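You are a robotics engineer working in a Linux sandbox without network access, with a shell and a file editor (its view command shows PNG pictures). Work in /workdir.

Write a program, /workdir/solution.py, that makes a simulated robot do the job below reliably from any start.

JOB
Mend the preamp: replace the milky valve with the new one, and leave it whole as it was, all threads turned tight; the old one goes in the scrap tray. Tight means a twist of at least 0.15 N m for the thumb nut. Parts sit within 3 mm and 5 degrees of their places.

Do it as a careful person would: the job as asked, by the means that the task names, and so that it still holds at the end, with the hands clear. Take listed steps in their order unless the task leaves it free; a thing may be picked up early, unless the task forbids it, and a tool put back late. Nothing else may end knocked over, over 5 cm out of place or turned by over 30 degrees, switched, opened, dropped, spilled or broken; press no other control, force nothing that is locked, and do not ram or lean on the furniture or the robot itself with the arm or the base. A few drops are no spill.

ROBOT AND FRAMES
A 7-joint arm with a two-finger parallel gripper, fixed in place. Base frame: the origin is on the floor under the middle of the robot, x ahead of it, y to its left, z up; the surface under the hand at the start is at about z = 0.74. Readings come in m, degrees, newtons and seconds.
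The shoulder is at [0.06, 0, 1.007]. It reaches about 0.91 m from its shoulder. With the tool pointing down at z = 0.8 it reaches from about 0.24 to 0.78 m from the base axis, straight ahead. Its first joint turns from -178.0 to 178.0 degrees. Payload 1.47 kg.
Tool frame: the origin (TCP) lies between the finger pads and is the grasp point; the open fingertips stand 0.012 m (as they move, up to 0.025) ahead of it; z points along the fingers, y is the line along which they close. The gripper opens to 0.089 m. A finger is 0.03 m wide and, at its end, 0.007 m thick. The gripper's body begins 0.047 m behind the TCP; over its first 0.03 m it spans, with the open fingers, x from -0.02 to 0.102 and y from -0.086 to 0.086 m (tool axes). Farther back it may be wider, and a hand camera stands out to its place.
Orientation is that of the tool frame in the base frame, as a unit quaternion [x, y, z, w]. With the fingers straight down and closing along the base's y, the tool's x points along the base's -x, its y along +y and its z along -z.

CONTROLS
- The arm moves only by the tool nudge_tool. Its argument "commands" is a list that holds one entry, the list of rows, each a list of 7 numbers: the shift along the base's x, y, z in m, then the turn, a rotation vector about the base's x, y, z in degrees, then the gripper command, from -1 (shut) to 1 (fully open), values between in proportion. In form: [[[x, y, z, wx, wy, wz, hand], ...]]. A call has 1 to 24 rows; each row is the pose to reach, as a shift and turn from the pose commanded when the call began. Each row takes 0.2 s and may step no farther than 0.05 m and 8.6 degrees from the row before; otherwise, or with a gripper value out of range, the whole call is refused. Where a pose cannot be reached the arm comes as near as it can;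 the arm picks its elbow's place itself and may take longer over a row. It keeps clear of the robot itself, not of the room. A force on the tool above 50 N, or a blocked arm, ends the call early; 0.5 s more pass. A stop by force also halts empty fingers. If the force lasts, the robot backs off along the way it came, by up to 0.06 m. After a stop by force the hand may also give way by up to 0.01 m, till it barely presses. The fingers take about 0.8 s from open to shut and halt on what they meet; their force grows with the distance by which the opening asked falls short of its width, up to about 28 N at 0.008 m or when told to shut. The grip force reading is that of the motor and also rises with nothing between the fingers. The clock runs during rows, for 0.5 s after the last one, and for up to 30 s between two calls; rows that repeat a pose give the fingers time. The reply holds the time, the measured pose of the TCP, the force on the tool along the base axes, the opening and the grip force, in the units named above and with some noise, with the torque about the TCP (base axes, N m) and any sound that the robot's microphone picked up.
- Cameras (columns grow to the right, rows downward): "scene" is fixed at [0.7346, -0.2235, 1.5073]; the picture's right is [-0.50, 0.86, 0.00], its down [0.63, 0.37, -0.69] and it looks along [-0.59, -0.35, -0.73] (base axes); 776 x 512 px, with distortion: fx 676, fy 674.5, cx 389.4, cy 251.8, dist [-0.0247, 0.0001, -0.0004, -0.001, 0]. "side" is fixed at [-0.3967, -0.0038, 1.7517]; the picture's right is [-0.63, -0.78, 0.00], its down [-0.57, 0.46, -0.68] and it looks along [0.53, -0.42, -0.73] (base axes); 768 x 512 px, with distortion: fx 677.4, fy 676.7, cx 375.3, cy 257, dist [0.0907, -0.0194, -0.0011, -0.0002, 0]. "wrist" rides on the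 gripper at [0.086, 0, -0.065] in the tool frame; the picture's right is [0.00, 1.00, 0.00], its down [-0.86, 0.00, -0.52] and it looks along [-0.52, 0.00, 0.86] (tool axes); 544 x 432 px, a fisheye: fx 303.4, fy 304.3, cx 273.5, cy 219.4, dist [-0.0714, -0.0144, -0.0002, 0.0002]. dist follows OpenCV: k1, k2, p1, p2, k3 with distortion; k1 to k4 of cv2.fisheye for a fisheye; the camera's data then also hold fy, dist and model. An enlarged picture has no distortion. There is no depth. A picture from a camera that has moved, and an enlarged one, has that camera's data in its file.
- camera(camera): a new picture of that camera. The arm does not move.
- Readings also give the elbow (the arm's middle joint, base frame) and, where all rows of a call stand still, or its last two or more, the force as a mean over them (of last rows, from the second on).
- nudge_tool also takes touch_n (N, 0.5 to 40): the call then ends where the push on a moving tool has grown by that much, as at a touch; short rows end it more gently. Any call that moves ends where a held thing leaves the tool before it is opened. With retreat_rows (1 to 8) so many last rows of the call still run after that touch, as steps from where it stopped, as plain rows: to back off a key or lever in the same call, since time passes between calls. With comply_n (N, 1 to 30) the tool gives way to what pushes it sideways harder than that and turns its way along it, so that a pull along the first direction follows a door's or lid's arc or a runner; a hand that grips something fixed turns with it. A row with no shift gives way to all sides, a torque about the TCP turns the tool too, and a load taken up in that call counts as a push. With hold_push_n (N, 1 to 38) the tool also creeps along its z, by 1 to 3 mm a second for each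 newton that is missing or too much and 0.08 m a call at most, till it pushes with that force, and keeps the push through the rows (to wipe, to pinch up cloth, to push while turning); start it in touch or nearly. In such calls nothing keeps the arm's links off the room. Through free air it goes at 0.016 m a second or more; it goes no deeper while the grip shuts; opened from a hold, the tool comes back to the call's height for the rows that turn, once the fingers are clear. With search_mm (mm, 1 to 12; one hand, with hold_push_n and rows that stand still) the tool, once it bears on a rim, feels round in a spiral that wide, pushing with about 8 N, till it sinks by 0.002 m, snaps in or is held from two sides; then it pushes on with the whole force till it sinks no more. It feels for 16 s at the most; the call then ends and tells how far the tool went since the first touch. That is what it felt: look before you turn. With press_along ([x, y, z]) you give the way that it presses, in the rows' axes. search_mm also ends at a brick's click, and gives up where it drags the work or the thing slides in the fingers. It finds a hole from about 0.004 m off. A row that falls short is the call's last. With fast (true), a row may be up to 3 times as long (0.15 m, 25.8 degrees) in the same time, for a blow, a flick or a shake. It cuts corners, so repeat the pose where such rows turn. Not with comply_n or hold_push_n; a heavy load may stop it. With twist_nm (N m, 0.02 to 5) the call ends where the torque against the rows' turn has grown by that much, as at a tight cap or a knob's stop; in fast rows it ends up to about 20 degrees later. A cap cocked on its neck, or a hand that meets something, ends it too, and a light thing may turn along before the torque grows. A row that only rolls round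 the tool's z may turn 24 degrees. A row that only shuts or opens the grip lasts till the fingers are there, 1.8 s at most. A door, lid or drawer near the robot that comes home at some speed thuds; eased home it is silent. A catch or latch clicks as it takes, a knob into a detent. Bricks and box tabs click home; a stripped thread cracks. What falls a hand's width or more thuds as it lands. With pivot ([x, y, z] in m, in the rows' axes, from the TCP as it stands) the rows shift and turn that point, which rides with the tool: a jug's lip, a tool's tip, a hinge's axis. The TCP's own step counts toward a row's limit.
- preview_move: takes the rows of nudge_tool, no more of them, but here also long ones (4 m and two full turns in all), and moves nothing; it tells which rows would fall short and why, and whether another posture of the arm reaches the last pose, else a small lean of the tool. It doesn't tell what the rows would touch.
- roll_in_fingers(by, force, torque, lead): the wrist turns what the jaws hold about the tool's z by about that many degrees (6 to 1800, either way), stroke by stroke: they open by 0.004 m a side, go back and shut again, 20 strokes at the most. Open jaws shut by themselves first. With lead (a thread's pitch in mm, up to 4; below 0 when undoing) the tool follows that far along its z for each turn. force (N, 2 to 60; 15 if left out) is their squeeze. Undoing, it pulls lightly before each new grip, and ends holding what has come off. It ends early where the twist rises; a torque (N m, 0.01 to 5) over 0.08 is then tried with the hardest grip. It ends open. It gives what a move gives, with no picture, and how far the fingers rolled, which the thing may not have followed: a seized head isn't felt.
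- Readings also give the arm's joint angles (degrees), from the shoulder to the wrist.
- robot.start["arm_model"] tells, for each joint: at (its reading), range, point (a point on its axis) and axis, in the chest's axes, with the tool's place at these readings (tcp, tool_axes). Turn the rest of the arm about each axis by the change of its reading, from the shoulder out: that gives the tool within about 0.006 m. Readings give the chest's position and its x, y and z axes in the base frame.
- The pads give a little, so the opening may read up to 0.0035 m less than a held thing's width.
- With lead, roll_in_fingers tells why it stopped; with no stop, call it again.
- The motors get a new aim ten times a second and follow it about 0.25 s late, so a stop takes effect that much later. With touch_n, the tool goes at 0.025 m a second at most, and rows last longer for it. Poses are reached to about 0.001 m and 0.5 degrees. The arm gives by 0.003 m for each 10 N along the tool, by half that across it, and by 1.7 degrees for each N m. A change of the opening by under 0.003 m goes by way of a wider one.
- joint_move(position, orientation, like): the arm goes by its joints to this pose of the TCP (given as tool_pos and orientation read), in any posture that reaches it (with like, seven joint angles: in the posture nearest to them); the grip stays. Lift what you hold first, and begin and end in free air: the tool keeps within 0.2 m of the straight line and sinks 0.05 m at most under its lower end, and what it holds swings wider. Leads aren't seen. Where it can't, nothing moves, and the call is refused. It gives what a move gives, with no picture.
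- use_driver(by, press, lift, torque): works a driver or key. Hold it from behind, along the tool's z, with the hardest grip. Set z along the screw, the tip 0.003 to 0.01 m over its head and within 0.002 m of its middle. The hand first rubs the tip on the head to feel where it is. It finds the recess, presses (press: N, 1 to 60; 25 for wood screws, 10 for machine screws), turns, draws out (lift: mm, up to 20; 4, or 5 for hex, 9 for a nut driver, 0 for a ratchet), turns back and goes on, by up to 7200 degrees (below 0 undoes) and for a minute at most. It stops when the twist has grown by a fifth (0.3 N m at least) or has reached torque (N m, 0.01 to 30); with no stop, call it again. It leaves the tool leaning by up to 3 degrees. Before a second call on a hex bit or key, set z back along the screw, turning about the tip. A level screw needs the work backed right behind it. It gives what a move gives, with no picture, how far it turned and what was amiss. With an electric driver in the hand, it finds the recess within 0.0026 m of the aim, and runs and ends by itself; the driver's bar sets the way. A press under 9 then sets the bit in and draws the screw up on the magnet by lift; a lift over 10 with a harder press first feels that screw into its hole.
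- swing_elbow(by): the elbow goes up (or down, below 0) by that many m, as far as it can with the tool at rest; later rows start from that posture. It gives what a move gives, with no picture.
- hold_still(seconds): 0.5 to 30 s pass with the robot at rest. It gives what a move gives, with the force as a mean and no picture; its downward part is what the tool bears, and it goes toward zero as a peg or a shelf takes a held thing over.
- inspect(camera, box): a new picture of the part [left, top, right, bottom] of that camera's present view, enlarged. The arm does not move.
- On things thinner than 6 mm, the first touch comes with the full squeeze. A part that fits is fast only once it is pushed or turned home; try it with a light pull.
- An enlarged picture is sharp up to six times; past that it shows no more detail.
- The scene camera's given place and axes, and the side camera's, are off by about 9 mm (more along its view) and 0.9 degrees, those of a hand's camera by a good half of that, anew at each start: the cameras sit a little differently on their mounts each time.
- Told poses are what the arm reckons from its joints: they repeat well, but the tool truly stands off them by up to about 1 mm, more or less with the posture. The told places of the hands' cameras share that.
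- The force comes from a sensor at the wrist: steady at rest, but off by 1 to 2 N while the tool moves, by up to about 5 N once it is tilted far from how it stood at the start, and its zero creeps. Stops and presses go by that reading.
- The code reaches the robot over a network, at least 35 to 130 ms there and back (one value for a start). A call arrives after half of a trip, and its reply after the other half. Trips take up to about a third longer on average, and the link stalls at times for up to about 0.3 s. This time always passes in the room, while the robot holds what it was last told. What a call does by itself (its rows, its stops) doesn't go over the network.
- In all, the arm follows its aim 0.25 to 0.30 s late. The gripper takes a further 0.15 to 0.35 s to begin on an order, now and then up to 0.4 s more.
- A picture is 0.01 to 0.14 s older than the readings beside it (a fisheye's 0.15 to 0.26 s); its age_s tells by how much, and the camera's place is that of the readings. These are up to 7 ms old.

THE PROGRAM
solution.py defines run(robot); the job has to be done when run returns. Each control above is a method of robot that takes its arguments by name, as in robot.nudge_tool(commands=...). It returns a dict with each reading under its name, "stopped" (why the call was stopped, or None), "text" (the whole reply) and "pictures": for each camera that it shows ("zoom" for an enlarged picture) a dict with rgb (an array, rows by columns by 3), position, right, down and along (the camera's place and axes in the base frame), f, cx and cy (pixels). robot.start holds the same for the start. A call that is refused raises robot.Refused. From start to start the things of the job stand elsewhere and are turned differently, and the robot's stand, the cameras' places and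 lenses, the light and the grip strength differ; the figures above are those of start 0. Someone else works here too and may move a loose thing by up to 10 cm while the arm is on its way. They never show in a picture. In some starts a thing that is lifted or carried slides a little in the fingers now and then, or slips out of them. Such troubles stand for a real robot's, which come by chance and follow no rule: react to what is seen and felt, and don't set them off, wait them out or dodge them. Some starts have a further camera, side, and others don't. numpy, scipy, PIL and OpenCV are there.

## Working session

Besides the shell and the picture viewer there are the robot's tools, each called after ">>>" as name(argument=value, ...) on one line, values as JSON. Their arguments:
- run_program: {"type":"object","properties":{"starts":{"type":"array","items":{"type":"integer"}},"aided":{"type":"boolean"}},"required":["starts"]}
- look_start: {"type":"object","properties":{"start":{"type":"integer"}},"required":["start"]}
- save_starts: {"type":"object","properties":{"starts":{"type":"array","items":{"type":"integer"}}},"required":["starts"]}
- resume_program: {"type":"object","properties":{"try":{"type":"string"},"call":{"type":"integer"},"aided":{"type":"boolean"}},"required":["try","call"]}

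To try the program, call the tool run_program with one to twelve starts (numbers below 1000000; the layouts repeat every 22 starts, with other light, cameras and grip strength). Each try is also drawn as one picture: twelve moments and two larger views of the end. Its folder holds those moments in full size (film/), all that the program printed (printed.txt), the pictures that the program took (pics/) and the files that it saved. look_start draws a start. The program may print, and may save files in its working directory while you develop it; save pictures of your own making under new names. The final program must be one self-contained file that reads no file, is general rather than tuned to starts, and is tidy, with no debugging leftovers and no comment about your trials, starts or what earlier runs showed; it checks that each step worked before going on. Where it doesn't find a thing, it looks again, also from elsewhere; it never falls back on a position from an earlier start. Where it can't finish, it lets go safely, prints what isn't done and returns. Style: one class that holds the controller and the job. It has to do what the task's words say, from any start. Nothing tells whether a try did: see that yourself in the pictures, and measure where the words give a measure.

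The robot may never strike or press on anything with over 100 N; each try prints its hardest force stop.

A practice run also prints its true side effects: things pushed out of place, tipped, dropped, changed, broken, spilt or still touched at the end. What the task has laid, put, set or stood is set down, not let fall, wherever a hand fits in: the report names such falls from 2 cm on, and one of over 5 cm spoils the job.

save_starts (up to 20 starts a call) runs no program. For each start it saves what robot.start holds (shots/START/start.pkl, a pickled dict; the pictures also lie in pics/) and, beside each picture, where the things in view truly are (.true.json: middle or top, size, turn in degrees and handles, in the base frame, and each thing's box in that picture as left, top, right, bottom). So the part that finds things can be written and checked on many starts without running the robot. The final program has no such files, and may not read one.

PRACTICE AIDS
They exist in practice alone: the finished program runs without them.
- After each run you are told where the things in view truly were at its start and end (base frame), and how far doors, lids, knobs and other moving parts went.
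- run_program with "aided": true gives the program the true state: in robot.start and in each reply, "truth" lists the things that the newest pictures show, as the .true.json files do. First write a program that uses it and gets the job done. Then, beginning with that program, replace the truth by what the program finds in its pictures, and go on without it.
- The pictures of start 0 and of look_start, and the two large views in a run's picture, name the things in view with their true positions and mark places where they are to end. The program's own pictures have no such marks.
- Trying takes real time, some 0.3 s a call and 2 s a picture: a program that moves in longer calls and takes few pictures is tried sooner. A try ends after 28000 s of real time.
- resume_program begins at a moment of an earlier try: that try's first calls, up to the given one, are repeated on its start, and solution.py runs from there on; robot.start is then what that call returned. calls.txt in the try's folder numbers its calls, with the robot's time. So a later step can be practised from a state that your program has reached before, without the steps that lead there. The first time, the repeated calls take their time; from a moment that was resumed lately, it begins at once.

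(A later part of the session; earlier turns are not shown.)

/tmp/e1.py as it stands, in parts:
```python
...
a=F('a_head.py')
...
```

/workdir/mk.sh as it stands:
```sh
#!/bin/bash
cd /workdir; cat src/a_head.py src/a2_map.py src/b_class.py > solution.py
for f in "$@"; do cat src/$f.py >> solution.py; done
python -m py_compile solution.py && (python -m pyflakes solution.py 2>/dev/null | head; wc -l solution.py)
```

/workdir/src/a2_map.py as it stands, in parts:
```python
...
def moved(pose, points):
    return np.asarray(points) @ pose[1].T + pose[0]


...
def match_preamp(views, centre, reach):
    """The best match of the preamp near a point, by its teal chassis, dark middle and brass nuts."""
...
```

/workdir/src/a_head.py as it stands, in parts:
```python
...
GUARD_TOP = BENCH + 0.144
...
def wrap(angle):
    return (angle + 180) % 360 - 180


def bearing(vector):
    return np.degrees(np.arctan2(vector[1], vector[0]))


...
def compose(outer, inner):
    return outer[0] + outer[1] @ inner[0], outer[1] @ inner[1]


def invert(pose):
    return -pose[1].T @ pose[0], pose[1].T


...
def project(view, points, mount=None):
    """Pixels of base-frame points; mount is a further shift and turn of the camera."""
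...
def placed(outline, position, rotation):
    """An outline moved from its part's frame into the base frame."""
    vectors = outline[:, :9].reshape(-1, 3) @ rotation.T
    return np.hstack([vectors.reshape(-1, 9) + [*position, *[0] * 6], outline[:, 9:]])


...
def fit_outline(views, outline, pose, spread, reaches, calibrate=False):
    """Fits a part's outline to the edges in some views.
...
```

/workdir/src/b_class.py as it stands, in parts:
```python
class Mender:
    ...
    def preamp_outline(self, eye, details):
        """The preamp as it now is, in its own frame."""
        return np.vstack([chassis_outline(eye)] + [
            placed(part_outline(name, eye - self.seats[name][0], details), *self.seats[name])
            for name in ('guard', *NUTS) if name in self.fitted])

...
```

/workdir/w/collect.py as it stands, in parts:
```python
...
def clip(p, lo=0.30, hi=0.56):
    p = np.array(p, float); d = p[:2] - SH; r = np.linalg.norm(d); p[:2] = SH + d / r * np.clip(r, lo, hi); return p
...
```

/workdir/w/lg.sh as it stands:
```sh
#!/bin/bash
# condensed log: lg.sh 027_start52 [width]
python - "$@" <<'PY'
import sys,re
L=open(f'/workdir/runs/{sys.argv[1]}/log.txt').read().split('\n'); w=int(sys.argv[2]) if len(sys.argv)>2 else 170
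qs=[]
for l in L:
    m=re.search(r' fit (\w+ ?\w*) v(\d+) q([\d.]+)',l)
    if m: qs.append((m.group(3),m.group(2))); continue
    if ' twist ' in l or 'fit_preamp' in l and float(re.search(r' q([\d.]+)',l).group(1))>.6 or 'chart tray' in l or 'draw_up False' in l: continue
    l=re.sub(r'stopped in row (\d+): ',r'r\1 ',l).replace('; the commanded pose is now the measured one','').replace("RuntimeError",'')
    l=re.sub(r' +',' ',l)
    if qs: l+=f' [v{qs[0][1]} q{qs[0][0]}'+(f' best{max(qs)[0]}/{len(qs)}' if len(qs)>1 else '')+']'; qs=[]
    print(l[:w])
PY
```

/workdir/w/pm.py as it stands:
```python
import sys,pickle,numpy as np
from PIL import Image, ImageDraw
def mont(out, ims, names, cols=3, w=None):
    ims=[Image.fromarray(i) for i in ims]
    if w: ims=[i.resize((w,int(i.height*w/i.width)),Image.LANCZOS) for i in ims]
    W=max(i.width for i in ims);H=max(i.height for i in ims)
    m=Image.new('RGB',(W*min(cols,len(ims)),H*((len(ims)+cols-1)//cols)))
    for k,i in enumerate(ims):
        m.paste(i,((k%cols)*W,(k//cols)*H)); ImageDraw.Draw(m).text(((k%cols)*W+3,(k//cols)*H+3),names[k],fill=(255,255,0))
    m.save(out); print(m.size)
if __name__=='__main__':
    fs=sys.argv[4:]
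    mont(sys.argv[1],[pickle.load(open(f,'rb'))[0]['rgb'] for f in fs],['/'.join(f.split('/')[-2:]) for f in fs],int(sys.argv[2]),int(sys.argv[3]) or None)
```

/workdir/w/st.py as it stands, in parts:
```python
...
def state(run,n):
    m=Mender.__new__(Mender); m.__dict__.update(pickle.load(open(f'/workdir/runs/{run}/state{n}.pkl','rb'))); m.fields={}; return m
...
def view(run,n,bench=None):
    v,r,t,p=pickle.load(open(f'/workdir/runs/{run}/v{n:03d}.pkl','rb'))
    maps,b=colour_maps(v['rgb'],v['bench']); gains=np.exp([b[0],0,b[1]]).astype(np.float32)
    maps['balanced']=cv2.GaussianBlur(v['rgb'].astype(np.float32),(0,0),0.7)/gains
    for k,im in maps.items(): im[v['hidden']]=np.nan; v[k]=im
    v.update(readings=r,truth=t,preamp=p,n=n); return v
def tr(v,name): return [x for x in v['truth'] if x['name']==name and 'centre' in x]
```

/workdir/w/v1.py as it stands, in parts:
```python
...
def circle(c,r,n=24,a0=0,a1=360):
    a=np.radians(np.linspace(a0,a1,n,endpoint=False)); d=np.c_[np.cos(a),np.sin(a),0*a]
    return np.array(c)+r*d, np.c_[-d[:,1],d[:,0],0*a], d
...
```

```bash
cd /workdir && w/lg.sh 028_start54 150 | head -60
```

```text
 240.8 == recover call 128
 273.9 chart new valve at (32.0,176.0,782.5) lean 0.0 err (1.3,5.2,0.5) tilt 0 yaw 51
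 273.9 chart left nut at (-160.0,-100.0,748.0) lean 0.0 err (1.2,-1.0,-0.0) tilt 0 yaw -60
 273.9 chart right nut at (228.0,-132.0,748.0) lean 0.0 err (3.7,-0.4,-0.0) tilt 180 yaw 18
 273.9 preamp at (0.0,0.0,859.5) lean 0.0 err (1.1,0.1,0.5) tilt 0 yaw 0 mount (3.1,-1.9,-4.8)
 273.9 == refit_nut right nut call 151
 281.1 grasp right nut h 165 lean 0 room 52 arm [ 0.36 0. 29.16 95.12]
 285.8 located right nut at (229.9,-133.2,748.0) lean 180.0 err (1.5,-0.8,0.0) tilt 180 yaw -27 [v27 q0.49 best1.00/15]
 285.8 grasp right nut h -175 lean 60 room 28 arm [ 0.4 67.5 66.84 155.18]
 290.8 located right nut at (229.7,-134.1,748.1) lean 180.0 err (1.0,-0.0,0.1) tilt 180 yaw -27 [v28 q0.97]
 296.3 place right nut (152.4,-198.0,753.5) h 165 room 107 arm [ 0.29 42.83 30.27 56.49]
 297.9 SETBACK ('the right nut slipped out of the fingers') ['refit_nut', 'start_nut', 'park', 'bring_down', 'travel', 'move', 'follow', 'nudge', 'nud
 297.9 == recover call 164
 335.9 chart new valve at (36.0,176.0,782.5) lean 0.0 err (-1.5,2.4,0.5) tilt 0 yaw 51
 335.9 chart left nut at (-160.0,-100.0,748.0) lean 0.0 err (1.2,-1.0,-0.0) tilt 0 yaw -60
 335.9 chart right nut at (228.0,-124.0,748.0) lean 0.0 err (1.4,-0.0,-0.0) tilt 180 yaw 20
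 335.9 preamp at (0.0,0.0,859.5) lean 0.0 err (1.1,0.1,0.5) tilt 0 yaw 0 mount (3.1,-1.9,-4.8)
 335.9 == refit_nut right nut call 188
 343.2 grasp right nut h 165 lean 0 room 49 arm [ 0.37 0. 29.78 95.3 ]
 347.8 located right nut at (228.7,-123.3,748.0) lean 180.0 err (1.4,-1.0,-0.0) tilt 180 yaw -25 [v39 q0.50 best1.00/15]
 347.8 grasp right nut h -15 lean 60 room 31 arm [ 0.44 58.52 72.26 -152.93]
 357.8 located right nut at (229.1,-124.2,748.0) lean 180.0 err (0.5,-0.6,0.0) tilt 180 yaw -25 [v40 q1.00]
 362.8 place right nut (307.9,-180.1,753.0) h -0 room 92 arm [ 0.33 43.48 28.55 -64.84]
 367.9 in hand right nut change (0.6,0.2,0.2) at (299.3,-180.7,789.3) lean 100.3 err (0.9,-0.5,0.3) tilt 100 yaw -51 [v41 q0.58]
 370.5 ! 207 {'touch_n': 3} z 0.7703 F [0.2, -0.1, 0.6] r8 the force on the tool changed by as much as was asked; the commanded pose now lies on the r
 372.6 lower gap -0.3 push 0.6
 372.6 let go at [ 0.2387 -0.3653 0.7703] F [0.2, -0.1, 0.6] grip 26.0 0.0242
 376.9 grasp right nut h -0 lean 60 room 45 arm [ 0.49 38.94 85.42 -156.04]
 381.4 located right nut at (298.6,-183.0,752.0) lean 90.0 err (0.8,-1.3,-0.0) tilt 90 yaw 0 [v42 q0.96]
 381.4 grasp right nut h 0 lean 60 room 45 arm [ 0.49 38.64 85.37 -156.36]
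 383.9 located right nut at (299.0,-183.7,751.9) lean 90.0 err (-0.0,-1.2,-0.1) tilt 90 yaw 0 [v43 q0.96]
 389.1 place right nut (302.4,-178.6,759.1) h 30 room 102 arm [ 0.3 22.42 16.83 -119.05]
 393.1 in hand right nut change (1.8,0.1,0.2) at (299.1,-180.9,785.9) lean 19.7 err (0.9,0.8,0.9) tilt 20 yaw 12 [v44 q1.00]
 395.7 ! 224 {'touch_n': 3} z 0.7684 F [0.3, 0.0, 0.8] r8 the force on the tool changed by as much as was asked; the commanded pose now lies on the ro
 397.9 lower gap -1.0 push 0.8
 397.9 let go at [ 0.2296 -0.3695 0.7684] F [0.3, 0.0, 0.8] grip 26.0 0.025
 402.2 grasp right nut h 15 lean 0 room 88 arm [ 0.34 0. 27.19 -125.96]
 404.3 located right nut at (298.5,-181.0,748.0) lean 0.0 err (1.3,-0.7,-0.0) tilt 0 yaw 11 [v45 q1.00]
 404.3 grasp right nut h 15 lean 0 room 88 arm [ 0.33 0. 27.09 -125.82]
 407.0 located right nut at (298.4,-180.0,748.0) lean 0.0 err (2.0,-1.4,-0.0) tilt 0 yaw 11 [v46 q1.00]
 417.1 in hand right nut change (0.0,0.1,-0.1) at (68.0,0.9,922.6) lean 0.6 err (0.8,0.2,0.6) tilt 0 yaw 10 [v47 q1.00]
 418.1 ! 240 {'touch_n': 5} z 0.9166 F [0.0, 0.0, -0.2] r10 the force on the tool changed by as much as was asked; the commanded pose now lies on the 
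 420.7 lower gap -0.8 push -0.2
 479.4 ! 268 {'twist_nm': 0.1} z 0.911 F [0.4, -0.8, 0.2] r12 the torque grew by the amount asked
 490.9 tighten 0.265 grip 25.8 [-0.02, 0.06, 0.04, 0.13, 0.07, 0.21, 0.25]
 493.7 == stand_clear call 279
```

```bash
cd /workdir && grep -A3 '296.3' runs/028_start54/log.txt | cut -c1-250; sed -n 160,166p runs/028_start54/calls.txt | cut -c1-250; python - <<'EOF'
import sys; sys.path.insert(0,'/workdir/w')
from st import *
for n in (28,40):
    v=view('028_start54',n); print(v['readings']['tool_pos'],v['readings']['opening'],tr(v,'thumb nut'))
m=state('028_start54',164); print(m.in_hand, m.readings['opening'], m.readings['tool_pos'], m.readings['text'])
m=state('028_start54',279); 
EOF
```

```text
 296.3  place right nut (152.4,-198.0,753.5) h 165 room 107 arm [ 0.29 42.83 30.27 56.49]
 297.9  SETBACK RuntimeError('the right nut slipped out of the fingers') ['refit_nut', 'start_nut', 'park', 'bring_down', 'travel', 'move', 'follow', 'nudge', 'nudge'] call 164 view 28
 297.9  == recover call 164
 335.9  fit_preamp v37 q0.67 stray 0.5
160 290.8 s camera
161 293.2 s nudge_tool
162 294.9 s nudge_tool
163 296.3 s nudge_tool
164 297.9 s nudge_tool
165 299.0 s nudge_tool
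166 301.6 s nudge_tool
[0.318, -0.3497, 0.8065] 0.0441 [{'name': 'thumb nut', 'centre': [0.608, -0.106, 0.748], 'size': [0.025, 0.024, 0.016], 'yaw': -75.0, 'tilt': 0, 'foot_top_z': [0.74, 0.756]}, {'name': 'thumb nut', 'centre': [0.309, -0.359, 0.748], 'size': [0.025, 0.024, 0.016], 'yaw': -153.0, 'tilt': 180, 'foot_top_z': [0.74, 0.756]}]
[0.3076, -0.3718, 0.8064] 0.0437 [{'name': 'thumb nut', 'centre': [0.608, -0.106, 0.748], 'size': [0.025, 0.024, 0.016], 'yaw': -75.0, 'tilt': 0, 'foot_top_z': [0.74, 0.756]}, {'name': 'thumb nut', 'centre': [0.317, -0.365, 0.748], 'size': [0.025, 0.024, 0.016], 'yaw': -155.0, 'tilt': 180, 'foot_top_z': [0.74, 0.756]}]
(array([-0.0171,  0.    ,  0.0242]), array([[ 0.3251, -0.382 , -0.8651],
       [ 0.7652,  0.6438,  0.0033],
       [ 0.5556, -0.663 ,  0.5016]])) 0.007 [0.319, -0.3496, 0.8042] clock: 297.9
tool_pos: [0.319, -0.3496, 0.8042]
orientation: [-0.364, 0.785, -0.214, -0.454]
ft_force: [0.3, -1.0, 1.8]
moment: [0.27, -0.13, -0.13]
opening: 0.007
grip_force: 2.6
joint angles: [15.1, 32.7, -45.6, 130.7, -48.0, 51.8, 141.1]
elbow: [0.2529, 0.0128, 1.2339]
joints allow a turn about the tool's z of: [110.0, -320.0]
chest position: [-0.0, 0.0, 1.007]
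chest axes: [[1.0, 0.0, 0.0], [0.0, 1.0, 0.0], [0.0, 0.0, 1.0]]
```

```bash
cd /workdir && ./mk.sh z_dev
```

```text
1813 solution.py
```

>>> run_program(starts=[56,57,58,59,60,61,62,63], aided=true)

```text
start 56: the program ran to its end; ended at 718 s after 410 calls; force stops 0; side effects: none; picture: runs/029_start56/film.png
truly, at the start (base frame, m): valve guard middle [0.245, -0.506, 0.859], turned -180.0 degrees; thumb nut middle [0.313, -0.506, 0.892], turned -180.0 degrees; thumb nut middle [0.177, -0.506, 0.892], turned -180.0 degrees; valve middle [0.271, -0.506, 0.828], turned -180.0 degrees; new valve middle [0.225, -0.341, 0.782], turned 19.0 degrees; milky valve middle [0.219, -0.506, 0.828], turned -180.0 degrees; scrap tray top [0.435, -0.549, 0.744], turned -175.0 degrees; scrap tray middle [0.435, -0.549, 0.754], turned -175.0 degrees; preamp gain knob middle [0.181, -0.463, 0.764], turned to -140.0 degrees (shut -140.0, open 140.0); yellow synth lead middle [0.551, -0.515, 0.743]; valve preamp middle [0.245, -0.53, 0.817], turned -180.0 degrees
truly, at the end (base frame, m): valve guard middle [0.249, -0.502, 0.859], turned 179.0 degrees; thumb nut middle [0.317, -0.503, 0.892], turned -140.0 degrees; thumb nut middle [0.181, -0.501, 0.892], turned 50.0 degrees; valve middle [0.275, -0.502, 0.828], turned 179.0 degrees; new valve middle [0.223, -0.501, 0.828], turned 179.0 degrees; milky valve middle [0.437, -0.548, 0.759], turned -167.0 degrees; scrap tray top [0.435, -0.55, 0.744], turned -175.0 degrees; pop shield middle [-0.08, -0.535, 0.869], turned -130.0 degrees; valve preamp middle [0.248, -0.526, 0.817], turned 179.0 degrees; preamp gain knob middle [0.185, -0.458, 0.764], turned to -140.0 degrees (shut -140.0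, open 140.0); valve holder middle [0.029, -0.465, 0.751], turned 150.0 degrees
truly, parts that move: preamp gain knob turns from -140 (shut) to 140 (open) degrees: -140 at the start, -140 to -140 on the way, -140 at the end; red power switch turns from -14 (shut) to 14 (open) degrees: -14 at the start, -14 to -14 on the way, -14 at the end; desktop synth cutoff knob turns from -140 (shut) to 140 (open) degrees: 75 at the start, 75 to 75 on the way, 75 at the end; desktop synth volume knob turns from -140 (shut) to 140 (open) degrees: -60 at the start, -60 to -60 on the way, -60 at the end
Setback: the preamp is not where it was.
The preamp is mended.
clock 718.2 real 1158 looks 64

start 57: the program ran to its end; ended at 378 s after 202 calls; force stops 0; side effects: none; picture: runs/029_start57/film.png
truly, at the start (base frame, m): valve guard middle [0.195, -0.556, 0.859], turned -180.0 degrees; thumb nut middle [0.263, -0.556, 0.892], turned -180.0 degrees; thumb nut middle [0.127, -0.556, 0.892], turned -180.0 degrees; valve middle [0.221, -0.556, 0.828], turned -180.0 degrees; new valve middle [0.069, -0.395, 0.782], turned -92.0 degrees; milky valve middle [0.169, -0.556, 0.828], turned -180.0 degrees; scrap tray top [0.396, -0.514, 0.744], turned 0.0 degrees; pop shield middle [-0.13, -0.585, 0.869], turned -130.0 degrees; preamp gain knob middle [0.131, -0.513, 0.764], turned to -140.0 degrees (shut -140.0, open 140.0); valve holder middle [0.021, -0.576, 0.751], turned -175.0 degrees; valve preamp middle [0.195, -0.58, 0.817], turned -180.0 degrees; stand stem middle [-0.16, -0.495, 0.78], turned 180.0 degrees; shield holder middle [-0.13, -0.585, 0.752], turned -130.0 degrees
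truly, at the end (base frame, m): valve guard middle [0.197, -0.557, 0.859], turned 174.0 degrees; thumb nut middle [0.263, -0.397, 0.748], turned 60.0 degrees; thumb nut middle [0.129, -0.549, 0.892], turned 174.0 degrees; valve middle [0.223, -0.56, 0.828], turned 174.0 degrees; new valve middle [0.069, -0.395, 0.782], turned -92.0 degrees; milky valve middle [0.171, -0.554, 0.828], turned 174.0 degrees; scrap tray top [0.396, -0.514, 0.744], turned 0.0 degrees; pop shield middle [-0.13, -0.585, 0.869], turned -130.0 degrees; valve preamp middle [0.194, -0.581, 0.817], turned 174.0 degrees; preamp gain knob middle [0.138, -0.507, 0.764], turned to -140.0 degrees (shut -140.0, open 140.0); leaflet middle [0.182, -0.801, 0.873], turned -167.0 degrees; valve holder middle [0.021, -0.576, 0.751], turned -175.0 degrees
truly, parts that move: preamp gain knob turns from -140 (shut) to 140 (open) degrees: -140 at the start, -140 to -140 on the way, -140 at the end; red power switch turns from -14 (shut) to 14 (open) degrees: -14 at the start, -14 to -14 on the way, -14 at the end; desktop synth cutoff knob turns from -140 (shut) to 140 (open) degrees: 75 at the start, 75 to 75 on the way, 75 at the end; desktop synth volume knob turns from -140 (shut) to 140 (open) degrees: -60 at the start, -60 to -60 on the way, -60 at the end
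Setback: the preamp is not where it was.
Setback: the preamp is not where it was.
Setback: the preamp is not where it was.
Setback: the preamp is not where it was.
Not done: take off the right nut; take off the guard; find the milky valve; put the milky valve in the scrap tray; fit the new valve; refit the guard; refit and tighten the left nut; refit and tighten the right nut.
clock 378.1 real 576 looks 50

start 58: the program ran to its end; ended at 663 s after 376 calls; force stops 0; side effects: none; picture: runs/029_start58/film.png
truly, at the start (base frame, m): valve guard middle [0.496, -0.432, 0.859], turned -135.0 degrees; thumb nut middle [0.544, -0.384, 0.892], turned -135.0 degrees; thumb nut middle [0.447, -0.48, 0.892], turned -135.0 degrees; valve middle [0.514, -0.414, 0.828], turned -135.0 degrees; new valve middle [0.378, -0.599, 0.782], turned -35.0 degrees; milky valve middle [0.477, -0.451, 0.828], turned -135.0 degrees; scrap tray top [0.64, -0.342, 0.744], turned -134.0 degrees; pop shield middle [0.286, -0.682, 0.869], turned -85.0 degrees; preamp gain knob middle [0.42, -0.447, 0.764], turned to -140.0 degrees (shut -140.0, open 140.0); valve holder middle [0.322, -0.539, 0.751], turned -99.0 degrees; stand stem middle [0.201, -0.64, 0.78], turned -135.0 degrees; valve preamp middle [0.513, -0.449, 0.817], turned -135.0 degrees
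truly, at the end (base frame, m): valve guard middle [0.496, -0.432, 0.859], turned -135.0 degrees; thumb nut middle [0.544, -0.384, 0.892], turned 75.0 degrees; thumb nut middle [0.447, -0.48, 0.892], turned 59.0 degrees; valve middle [0.514, -0.414, 0.828], turned -135.0 degrees; new valve middle [0.477, -0.45, 0.828], turned -132.0 degrees; milky valve middle [0.639, -0.338, 0.759], turned -126.0 degrees; scrap tray top [0.641, -0.343, 0.744], turned -134.0 degrees; pop shield middle [0.286, -0.682, 0.869], turned -85.0 degrees; preamp gain knob middle [0.42, -0.447, 0.764], turned to -140.0 degrees (shut -140.0, open 140.0); valve preamp middle [0.512, -0.449, 0.817], turned -135.0 degrees; valve holder middle [0.322, -0.539, 0.751], turned -99.0 degrees
truly, parts that move: preamp gain knob turns from -140 (shut) to 140 (open) degrees: -140 at the start, -140 to -140 on the way, -140 at the end; red power switch turns from -14 (shut) to 14 (open) degrees: -14 at the start, -14 to -14 on the way, -14 at the end; desktop synth cutoff knob turns from -140 (shut) to 140 (open) degrees: 75 at the start, 75 to 75 on the way, 75 at the end; desktop synth volume knob turns from -140 (shut) to 140 (open) degrees: -60 at the start, -60 to -60 on the way, -60 at the end
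The preamp is mended.
clock 663.0 real 1110 looks 50

start 59: the program ran to its end; ended at 645 s after 373 calls; force stops 0; side effects: none; picture: runs/029_start59/film.png
truly, at the start (base frame, m): valve guard middle [0.556, 0.095, 0.859], turned -90.0 degrees; thumb nut middle [0.556, 0.163, 0.892], turned -90.0 degrees; thumb nut middle [0.556, 0.027, 0.892], turned -90.0 degrees; valve middle [0.556, 0.121, 0.828], turned -90.0 degrees; new valve middle [0.494, -0.13, 0.782], turned 104.0 degrees; milky valve middle [0.556, 0.069, 0.828], turned -90.0 degrees; scrap tray top [0.559, 0.291, 0.744], turned -81.0 degrees; pop shield middle [0.585, -0.23, 0.869], turned -40.0 degrees; preamp gain knob middle [0.513, 0.031, 0.764], turned to -140.0 degrees (shut -140.0, open 140.0); stand stem middle [0.495, -0.26, 0.78], turned -90.0 degrees; valve holder middle [0.606, -0.092, 0.751], turned -73.0 degrees; valve preamp middle [0.58, 0.095, 0.817], turned -90.0 degrees; shield holder middle [0.585, -0.23, 0.752], turned -40.0 degrees
truly, at the end (base frame, m): valve guard middle [0.556, 0.095, 0.859], turned -90.0 degrees; thumb nut middle [0.556, 0.163, 0.892], turned -31.0 degrees; thumb nut middle [0.556, 0.027, 0.892], turned 97.0 degrees; valve middle [0.556, 0.121, 0.828], turned -90.0 degrees; new valve middle [0.556, 0.069, 0.828], turned -90.0 degrees; milky valve middle [0.568, 0.291, 0.759], turned 108.0 degrees; scrap tray top [0.558, 0.291, 0.744], turned -81.0 degrees; pop shield middle [0.585, -0.23, 0.869], turned -40.0 degrees; valve preamp middle [0.58, 0.095, 0.817], turned -90.0 degrees; preamp gain knob middle [0.513, 0.031, 0.764], turned to -140.0 degrees (shut -140.0, open 140.0); valve holder middle [0.606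, -0.092, 0.751], turned -73.0 degrees; leaflet middle [0.849, 0.104, 0.873], turned -88.0 degrees
truly, parts that move: preamp gain knob turns from -140 (shut) to 140 (open) degrees: -140 at the start, -140 to -140 on the way, -140 at the end; red power switch turns from -14 (shut) to 14 (open) degrees: -14 at the start, -14 to -14 on the way, -14 at the end; desktop synth cutoff knob turns from -140 (shut) to 140 (open) degrees: 75 at the start, 75 to 75 on the way, 75 at the end; desktop synth volume knob turns from -140 (shut) to 140 (open) degrees: -60 at the start, -60 to -60 on the way, -60 at the end
The preamp is mended.
clock 644.8 real 1031 looks 49

start 60: the program ran to its end; ended at 717 s after 406 calls; force stops 0; side effects: none; picture: runs/029_start60/film.png
truly, at the start (base frame, m): valve guard middle [0.556, 0.095, 0.859], turned -90.0 degrees; thumb nut middle [0.556, 0.163, 0.892], turned -90.0 degrees; thumb nut middle [0.556, 0.027, 0.892], turned -90.0 degrees; valve middle [0.556, 0.121, 0.828], turned -90.0 degrees; new valve middle [0.484, -0.152, 0.782], turned -136.0 degrees; milky valve middle [0.556, 0.069, 0.828], turned -90.0 degrees; scrap tray top [0.545, 0.293, 0.744], turned -63.0 degrees
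truly, at the end (base frame, m): valve guard middle [0.556, 0.095, 0.859], turned -90.0 degrees; thumb nut middle [0.556, 0.163, 0.892], turned -29.0 degrees; thumb nut middle [0.556, 0.027, 0.892], turned 131.0 degrees; valve middle [0.556, 0.121, 0.828], turned -90.0 degrees; new valve middle [0.556, 0.069, 0.828], turned -91.0 degrees; milky valve middle [0.548, 0.298, 0.759], turned -71.0 degrees; scrap tray top [0.545, 0.293, 0.744], turned -63.0 degrees; pop shield middle [0.585, -0.23, 0.869], turned -40.0 degrees; valve preamp middle [0.58, 0.095, 0.817], turned -90.0 degrees; preamp gain knob middle [0.513, 0.031, 0.764], turned to -140.0 degrees (shut -140.0, open 140.0); valve holder middle [0.667, -0.071, 0.751], turned -78.0 degrees
truly, parts that move: red power switch turns from -14 (shut) to 14 (open) degrees: -14 at the start, -14 to -14 on the way, -14 at the end; preamp gain knob turns from -140 (shut) to 140 (open) degrees: -140 at the start, -140 to -140 on the way, -140 at the end; desktop synth cutoff knob turns from -140 (shut) to 140 (open) degrees: 75 at the start, 75 to 75 on the way, 75 at the end; desktop synth volume knob turns from -140 (shut) to 140 (open) degrees: -60 at the start, -60 to -60 on the way, -60 at the end
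Setback: the right nut is not where it was thought to be.
The preamp is mended.
clock 716.5 real 1182 looks 63

start 61: the program ran to its end; ended at 667 s after 377 calls; force stops 0; side effects: none; picture: runs/029_start61/film.png
truly, at the start (base frame, m): valve guard middle [0.248, -0.609, 0.859], turned -135.0 degrees; thumb nut middle [0.296, -0.561, 0.892], turned -135.0 degrees; thumb nut middle [0.2, -0.657, 0.892], turned -135.0 degrees; valve middle [0.267, -0.59, 0.828], turned -135.0 degrees; new valve middle [0.045, -0.647, 0.782], turned 118.0 degrees; milky valve middle [0.23, -0.627, 0.828], turned -135.0 degrees; scrap tray top [0.391, -0.516, 0.744], turned -124.0 degrees; preamp gain knob middle [0.173, -0.624, 0.764], turned to -140.0 degrees (shut -140.0, open 140.0); pop shield middle [0.039, -0.859, 0.869], turned -85.0 degrees; stand stem middle [-0.046, -0.817, 0.78], turned -135.0 degrees
truly, at the end (base frame, m): valve guard middle [0.248, -0.609, 0.859], turned -135.0 degrees; thumb nut middle [0.296, -0.56, 0.892], turned 46.0 degrees; thumb nut middle [0.2, -0.657, 0.892], turned 20.0 degrees; valve middle [0.266, -0.59, 0.828], turned -135.0 degrees; new valve middle [0.23, -0.627, 0.828], turned -136.0 degrees; milky valve middle [0.386, -0.513, 0.759], turned 48.0 degrees; scrap tray top [0.391, -0.516, 0.744], turned -124.0 degrees; preamp gain knob middle [0.173, -0.624, 0.764], turned to -140.0 degrees (shut -140.0, open 140.0); valve preamp middle [0.265, -0.625, 0.817], turned -135.0 degrees; pop shield middle [0.039, -0.859, 0.869], turned -85.0 degrees
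truly, parts that move: preamp gain knob turns from -140 (shut) to 140 (open) degrees: -140 at the start, -140 to -140 on the way, -140 at the end; red power switch turns from -14 (shut) to 14 (open) degrees: -14 at the start, -14 to -14 on the way, -14 at the end; desktop synth cutoff knob turns from -140 (shut) to 140 (open) degrees: 75 at the start, 75 to 75 on the way, 75 at the end; desktop synth volume knob turns from -140 (shut) to 140 (open) degrees: -60 at the start, -60 to -60 on the way, -60 at the end
The preamp is mended.
clock 666.8 real 1064 looks 51

start 62: the program ran to its end; ended at 756 s after 418 calls; force stops 0; side effects: none; picture: runs/029_start62/film.png
truly, at the start (base frame, m): valve guard middle [0.496, -0.432, 0.859], turned -135.0 degrees; thumb nut middle [0.544, -0.384, 0.892], turned -135.0 degrees; thumb nut middle [0.447, -0.48, 0.892], turned -135.0 degrees; valve middle [0.514, -0.414, 0.828], turned -135.0 degrees; new valve middle [0.464, -0.583, 0.782], turned -31.0 degrees; milky valve middle [0.477, -0.451, 0.828], turned -135.0 degrees; scrap tray top [0.605, -0.26, 0.744], turned -126.0 degrees
truly, at the end (base frame, m): valve guard middle [0.495, -0.433, 0.859], turned -135.0 degrees; thumb nut middle [0.544, -0.384, 0.892], turned 85.0 degrees; thumb nut middle [0.447, -0.48, 0.892], turned 46.0 degrees; valve middle [0.514, -0.414, 0.828], turned -135.0 degrees; new valve middle [0.477, -0.45, 0.828], turned -133.0 degrees; milky valve middle [0.606, -0.263, 0.759], turned 62.0 degrees; scrap tray top [0.605, -0.26, 0.744], turned -126.0 degrees; pop shield middle [0.286, -0.682, 0.869], turned -85.0 degrees; preamp gain knob middle [0.42, -0.447, 0.764], turned to -140.0 degrees (shut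 -140.0, open 140.0); valve preamp middle [0.512, -0.449, 0.817], turned -135.0 degrees; valve holder middle [0.372, -0.527, 0.751], turned -165.0 degrees
truly, parts that move: red power switch turns from -14 (shut) to 14 (open) degrees: -14 at the start, -14 to -14 on the way, -14 at the end; desktop synth cutoff knob turns from -140 (shut) to 140 (open) degrees: 75 at the start, 75 to 75 on the way, 75 at the end; preamp gain knob turns from -140 (shut) to 140 (open) degrees: -140 at the start, -140 to -140 on the way, -140 at the end
The preamp is mended.
clock 756.0 real 1206 looks 54

start 63: the program ran to its end; ended at 667 s after 395 calls; force stops 0; side effects: none; picture: runs/029_start63/film.png
truly, at the start (base frame, m): valve guard middle [0.496, -0.361, 0.859], turned -135.0 degrees; thumb nut middle [0.544, -0.313, 0.892], turned -135.0 degrees; thumb nut middle [0.448, -0.41, 0.892], turned -135.0 degrees; valve middle [0.514, -0.343, 0.828], turned -135.0 degrees; new valve middle [0.392, -0.483, 0.782], turned 45.0 degrees; milky valve middle [0.477, -0.38, 0.828], turned -135.0 degrees; scrap tray top [0.632, -0.261, 0.744], turned -138.0 degrees
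truly, at the end (base frame, m): valve guard middle [0.495, -0.362, 0.859], turned -135.0 degrees; thumb nut middle [0.543, -0.313, 0.892], turned -43.0 degrees; thumb nut middle [0.447, -0.409, 0.892], turned 34.0 degrees; valve middle [0.514, -0.343, 0.828], turned -135.0 degrees; new valve middle [0.477, -0.38, 0.828], turned -136.0 degrees; milky valve middle [0.627, -0.261, 0.759], turned 33.0 degrees; scrap tray top [0.632, -0.261, 0.744], turned -138.0 degrees; pop shield middle [0.286, -0.612, 0.869], turned -85.0 degrees; valve preamp middle [0.512, -0.378, 0.817], turned -135.0 degrees; preamp gain knob middle [0.42, -0.376, 0.764], turned to -140.0 degrees (shut -140.0, open 140.0); valve holder middle [0.39, -0.329, 0.751], turned -161.0 degrees; leaflet middle [0.691, -0.503, 0.873], turned -131.0 degrees
truly, parts that move: red power switch turns from -14 (shut) to 14 (open) degrees: -14 at the start, -14 to -14 on the way, -14 at the end; preamp gain knob turns from -140 (shut) to 140 (open) degrees: -140 at the start, -140 to -140 on the way, -140 at the end; desktop synth cutoff knob turns from -140 (shut) to 140 (open) degrees: 75 at the start, 75 to 75 on the way, 75 at the end
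The preamp is mended.
clock 667.3 real 1075 looks 54
```

```bash
cd /workdir && grep -v 'chart ' runs/029_start57/log.txt | cut -c1-190 | sed -n 1,52p; echo; w/lg.sh 029_start56 170 | grep -B22 -A2 SETBACK
```

```text
   0.0  == recover call 0
  36.2  fit_preamp v9 q0.15 stray 1.3
  36.2  fit_preamp v9 q0.50 stray 6.9
  50.7  fit_preamp v13 q0.53 stray 0.4
  50.7  preamp at (0.0,0.0,859.5) lean 0.0 err (4.9,-3.7,0.5) tilt 0 yaw -0 mount (1.9,3.8,-1.6)
  50.7  == take_off_nut left nut call 32
  63.2  fit_preamp v14 q0.51 stray 2.2
  63.2  fit_preamp v14 q0.17 stray 7.1
  69.9  twist -31 z 0.9111 F [0.0, 0.1, -0.1] push -0.1 M 0.02 j -31.3 161.1
  75.2  twist 324 z 0.9115 F [-2.6, -0.2, -2.1] push -2.1 M 0.0 j 20.6 -146.3
  80.2  twist -308 z 0.9119 F [0.2, 0.2, -0.2] push -0.2 M 0.01 j -28.8 146.0
  85.2  twist 324 z 0.9125 F [0.0, 2.6, 0.7] push 0.7 M 0.01 j 22.8 -161.4
  90.7  twist -323 z 0.9129 F [0.1, 0.6, -0.7] push -0.7 M 0.01 j -29.8 145.0
  95.5  twist 324 z 0.9131 F [-0.2, 2.6, 0.2] push 0.2 M -0.01 j 23.9 -161.5
 100.4  twist -324 z 0.9137 F [0.2, 0.1, -0.2] push -0.2 M 0.01 j -28.8 144.8
 105.4  twist 324 z 0.9145 F [-3.2, 10.5, 3.6] push 3.6 M -0.01 j 22.9 -162.5
 110.7  twist -325 z 0.9145 F [0.3, 0.0, -0.3] push -0.3 M 0.01 j -30.3 144.7
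 115.7  twist 324 z 0.9130 F [0.8, 5.2, -1.9] push -1.9 M 0.01 j 22.9 -161.7
 118.4  draw_up False 0.0 [0.49, -1.9, -5.76, -1.6]
 123.6  twist -324 z 0.9167 F [0.5, 1.4, -0.7] push -0.7 M 0.01 j -29.7 144.4
 128.4  twist 324 z 0.9177 F [6.1, -1.0, 0.0] push 0.0 M -0.04 j 22.5 -162.7
 132.5  draw_up False -0.3 [0.0, -3.3, -6.15, 0.5]
 137.7  twist -325 z 0.9150 F [1.6, 3.7, -0.6] push -0.6 M 0.03 j -30.1 145.6
 143.1  twist 324 z 0.9158 F [6.7, 4.4, 0.0] push 0.0 M -0.03 j 22.4 -161.2
 145.7  draw_up False 0.0 [0.5, 0.0, -4.15, -0.2]
 151.0  twist -323 z 0.9155 F [2.1, 6.1, 0.0] push 0.0 M 0.07 j -30.0 144.5
 155.8  twist 324 z 0.9167 F [8.9, 8.1, 1.5] push 1.5 M 0.04 j 22.0 -162.8
 159.8  draw_up False 0.1 [1.5, -2.83, -5.95, -0.2]
 165.6  twist -325 z 0.9152 F [3.0, 7.2, 1.0] push 1.0 M 0.1 j -30.7 144.6
 170.6  twist 324 z 0.9178 F [0.0, 12.3, 5.8] push 5.8 M -0.01 j 21.5 -162.8
 174.7  draw_up False -0.3 [5.8, 0.57, -3.77, 5.1]
 180.4  twist -324 z 0.9163 F [0.1, 0.4, -0.3] push -0.3 M 0.01 j -31.5 144.9
 185.4  twist 324 z 0.9176 F [-0.2, -3.4, -0.2] push -0.2 M 0.01 j 21.6 -162.1
 189.8  draw_up True 9.3 [-2.51, -0.72, -0.85]
 190.7  place left nut (-60.0,-160.0,756.0) h 60 room 49 arm [   0.37    0.16   29.94 -123.25]
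 194.7  fit left nut v15 q0.21 moved (0.2,0.4,-0.0)
 194.7  in hand left nut change (0.0,0.0,0.0) at (-59.3,-159.9,783.2) lean 0.2 err (-2.7,-2.8,0.2) tilt 0 yaw -99
 197.7  ! 101 {'touch_n': 3} z 0.768 F [0.1, 0.6, 0.2] stopped in row 8: the force on the tool changed by as much as was asked; the commanded pose now lies on the row's line, as far along as
 200.1  lower gap 0.7 push 0.2
 200.1  let go at [ 0.26   -0.3999  0.768 ] F [0.1, 0.6, 0.2] grip 27.1 0.0238
 204.6  == take_off_nut right nut call 104
 215.8  fit_preamp v16 q0.25 stray 3.2
 215.8  fit_preamp v16 q0.25 stray 2.4
 215.8  SETBACK RuntimeError('the preamp is not where it was') ['take_off_nut', 'over_seat', 'confirm_preamp', 'require'] call 108 view 16
 215.8  == recover call 108
 253.9  fit_preamp v25 q0.50 stray 9.9
 253.9  fit_preamp v25 q0.51 stray 2.4
 273.6  fit_preamp v29 q0.46 stray 1.2
 273.6  preamp at (0.0,0.0,859.5) lean 0.0 err (4.5,-4.4,0.5) tilt 0 yaw -1 mount (1.9,3.8,-1.6)
 273.6  == take_off_nut right nut call 144
 285.5  fit_preamp v30 q0.46 stray 4.7
 285.5  fit_preamp v30 q0.35 stray 8.2

 0.0 == recover call 0
 33.8 fit_preamp v9 q0.35 stray 8.5
 46.9 chart new valve at (24.0,-164.0,782.5) lean 0.0 err (-3.0,-1.5,0.5) tilt 0 yaw -109
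 46.9 preamp at (0.0,0.0,859.5) lean 0.0 err (1.1,-0.5,0.5) tilt 0 yaw 0 mount (0.1,-4.0,-0.7)
 46.9 == take_off_nut left nut call 32
 138.4 draw_up True 9.9 [-1.48, -0.57, -0.46]
 139.2 place left nut (-180.0,-100.0,756.0) h 75 room 40 arm [ 0.47 0.34 39.07 -122.65]
 142.9 in hand left nut change (2.7,0.3,0.3) at (-181.4,-103.1,782.4) lean 0.2 err (0.4,-1.3,-0.6) tilt 1 yaw 110 [v15 q0.96]
 145.3 ! 81 {'touch_n': 3} z 0.7674 F [0.0, 0.1, 0.1] r8 the force on the tool changed by as much as was asked; the commanded pose now lies on the row's line, as far alon
 147.4 lower gap -0.3 push 0.1
 147.4 let go at [ 0.425 -0.4088 0.7674] F [0.0, 0.1, 0.1] grip 28.1 0.0237
 151.7 == take_off_nut right nut call 84
 163.0 fit_preamp v16 q0.40 stray 6.4
 163.0 SETBACK ('the preamp is not where it was') ['take_off_nut', 'over_seat', 'confirm_preamp', 'require'] call 88 view 16
 163.0 == recover call 88
 211.6 chart new valve at (24.0,-160.0,782.5) lean 0.0 err (3.1,-1.3,0.5) tilt 0 yaw -110
```

```bash
cd /workdir && sed -n 1,26p runs/029_start56/log.txt | cut -c1-150; grep -h -m3 fit_preamp runs/02[0239]_*/log.txt | awk '{print $4}' | paste - - - | tr -d q | sort -k3 | head -12; python w/pm.py /tmp/a.png 3 520 runs/029_start57/v00{2,5,7}.pkl runs/029_start57/v01{0,2,4}.pkl
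```

```text
   0.0  == recover call 0
  33.8  fit_preamp v9 q0.35 stray 8.5
  33.8  fit_preamp v9 q0.69 stray 2.2
  46.9  fit_preamp v13 q0.72 stray 0.3
  46.9  chart tray at (-192.0,44.0,754.0) lean 0.0 err (3.1,-1.4,-0.0) tilt 0 yaw 5
  46.9  chart new valve at (24.0,-164.0,782.5) lean 0.0 err (-3.0,-1.5,0.5) tilt 0 yaw -109
  46.9  preamp at (0.0,0.0,859.5) lean 0.0 err (1.1,-0.5,0.5) tilt 0 yaw 0 mount (0.1,-4.0,-0.7)
  46.9  == take_off_nut left nut call 32
  58.3  fit_preamp v14 q0.89 stray 1.0
  58.3  fit_preamp v14 q0.89 stray 1.0
  64.0  twist -27 z 0.9109 F [-0.2, -0.2, 0.0] push 0.0 M 0.0 j -22.3 160.9
  68.9  twist 324 z 0.9116 F [-3.6, -2.8, -0.2] push -0.2 M -0.01 j 22.4 -150.5
  73.9  twist -313 z 0.9118 F [-0.1, 0.1, -0.3] push -0.3 M 0.0 j -22.1 149.9
  78.5  twist 324 z 0.9136 F [-3.9, -2.9, -0.3] push -0.3 M -0.02 j 23.1 -161.6
  83.5  twist -324 z 0.9125 F [0.2, -0.1, -0.4] push -0.4 M 0.01 j -23.1 149.4
  88.1  twist 324 z 0.9133 F [-4.4, -3.5, -0.1] push -0.1 M -0.01 j 22.1 -162.0
  93.8  twist -324 z 0.9133 F [0.0, -0.4, -0.1] push -0.1 M 0.01 j -23.5 149.6
  98.4  twist 324 z 0.9140 F [-2.4, -5.4, -0.2] push -0.2 M 0.01 j 21.4 -161.7
 103.4  twist -324 z 0.9144 F [-0.3, 0.0, 0.0] push 0.0 M 0.01 j -24.1 149.4
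 108.2  twist 324 z 0.9159 F [-2.8, -5.4, 0.1] push 0.1 M -0.02 j 21.0 -162.0
 110.6  draw_up False 0.0 [-0.14, 0.1, -4.22, 0.5]
 115.7  twist -324 z 0.9143 F [-0.3, -2.5, -1.2] push -1.2 M 0.02 j -24.4 149.4
 120.3  twist 324 z 0.9153 F [-4.2, -7.6, 0.0] push 0.0 M -0.01 j 20.6 -162.1
 124.1  draw_up False -0.2 [0.0, -3.45, -7.15, 0.9]
 129.4  twist -324 z 0.9159 F [-0.4, 0.3, 0.1] push 0.1 M 0.02 j -25.2 149.3
 134.2  twist 324 z 0.9164 F [-0.5, -3.3, -0.1] push -0.1 M 0.01 j 18.3 -162.6
0.15	0.50	0.53
0.18	0.74	0.62
0.14	0.67	0.64
0.14	0.68	0.64
0.21	0.73	0.66
0.17	0.70	0.67
0.37	0.76	0.67
0.17	0.70	0.69
0.20	0.73	0.69
0.28	0.73	0.69
0.18	0.76	0.70
0.18	0.73	0.72
(1560, 824)
```

View /tmp/a.png

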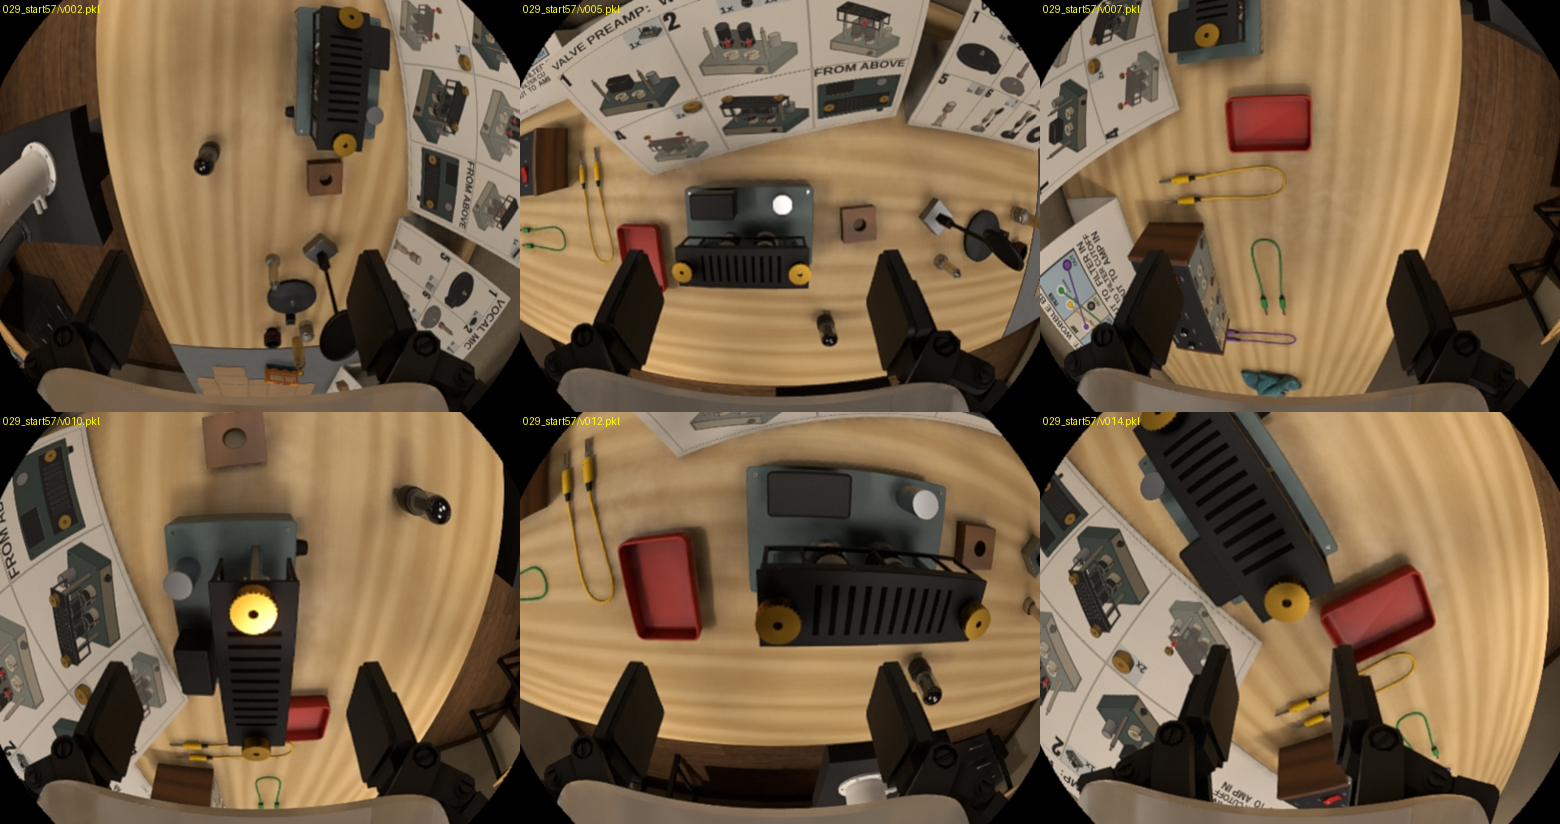

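```bash
cd /workdir && cat > w/cal.py <<'EOF'
import sys,glob,re,time; sys.path.insert(0,'/workdir/w')
from st import *
def load(run,ns=range(1,14)):
    m=state(run,0); V=[view(run,n) for n in ns]
    for v in V:
        r=v['readings']; pose=np.array(r['tool_pos']),Rotation.from_quat(r['orientation']).as_matrix()
        v['told']=(v['position'],v['axes']) if v['n']<10 else compose(pose,m.lens_in_tool)
        v['position'],v['axes']=v['told']
    m.preamp=V[0]['preamp']; return m,V
def remount(m,V):
    for v in V: v['position'],v['axes']=compose(v['told'],m.mount)
def err(m,V):
    t=[t for v in V for t in tr(v,'valve guard')][0]
    return np.round([*(m.preamp[0][:2]-t['centre'][:2])*1e3, wrap(bearing(m.preamp[1][:,0])-t['yaw'])],1)
def overlay(m,v,det=True,sc=2):
    im=cv2.resize(v['rgb'],None,fx=sc,fy=sc,interpolation=cv2.INTER_CUBIC)
    o=placed(m.preamp_outline(moved(invert(m.preamp),v['position']),det),*m.preamp)
    for p in project(v,o[:,:3]):
        if np.abs(p).max()<2000: cv2.circle(im,tuple(int(x) for x in p*sc+sc/2),1,(0,255,0),-1)
    c=project(v,moved(m.preamp,[[0,0,GUARD_TOP]]))[0]*sc; c=np.clip(c,220,np.array(im.shape[1::-1])-220).astype(int)
    return im[c[1]-220:c[1]+220,c[0]-220:c[0]+220]
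EOF
cat > /tmp/k1.py <<'EOF'
import sys; sys.path.insert(0,'/workdir/w')
from cal import *
m,V=load('029_start57'); A=V[:9]
print(err(m,V)); m.preamp=match_preamp(A,m.preamp[0],0.3)[1]; print('match',err(m,V))
for r in (0.016, 0.01, 0.006, 0.004, 0.003, 0.002, 0.0015):
    pose,q,ch=fit_outline(A,lambda e:m.preamp_outline(e,r<.0035),m.preamp,(0.01,0.01,0,0,0,3),(r,),True)
    m.preamp=pose; m.mount=compose(m.mount,(ch[:3],Rotation.from_rotvec(ch[3:]).as_matrix())); remount(m,V)
    print(r,round(q,2),err(m,V),m.mount[0]*1e3,Rotation.from_matrix(m.mount[1]).as_rotvec(degrees=True))
m,V=load('029_start57'); s=state('029_start57',32); m.preamp,m.mount=s.preamp,s.mount; remount(m,V); print(m.mount[0]*1e3,Rotation.from_matrix(m.mount[1]).as_rotvec(degrees=True))
mont('/tmp/a.png',[overlay(m,V[i]) for i in (0,1,4,7,9,11)],['']*6,3)
EOF
python /tmp/k1.py
```

```text
[-3.1  3.1  0. ]
match [ 8.9 -8.9  0. ]
0.016 0.78 [ 7.6 -5.6 -0.2] [-3.5114  0.3854  0.1063] [-0.5317  0.8459  0.3092]
0.01 0.75 [ 6.3 -3.8  0.1] [-4.0575  1.5211  0.1778] [-0.6442  1.1241  0.3255]
0.006 0.64 [ 5.  -2.7  0.1] [-2.5405  2.1002  0.4286] [-0.6862  1.1212  0.3045]
0.004 0.59 [ 4.4 -2.2 -0.2] [-2.2293  2.6111  0.5536] [-0.6629  1.1735  0.3376]
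0.003 0.55 [ 4.7 -2.8 -0.1] [ 0.2313  2.3828 -0.5   ] [-0.5304  0.8435  0.3655]
0.002 0.53 [ 4.9 -3.2 -0.1] [ 1.1488  2.3654 -0.8071] [-0.4518  0.7091  0.4222]
0.0015 0.49 [ 4.9 -3.4 -0.1] [ 1.4065  2.3436 -0.8558] [-0.4227  0.6681  0.4375]
[ 1.8688  3.8367 -1.6334] [-0.1242  0.6049  0.4351]
(1320, 880)
```

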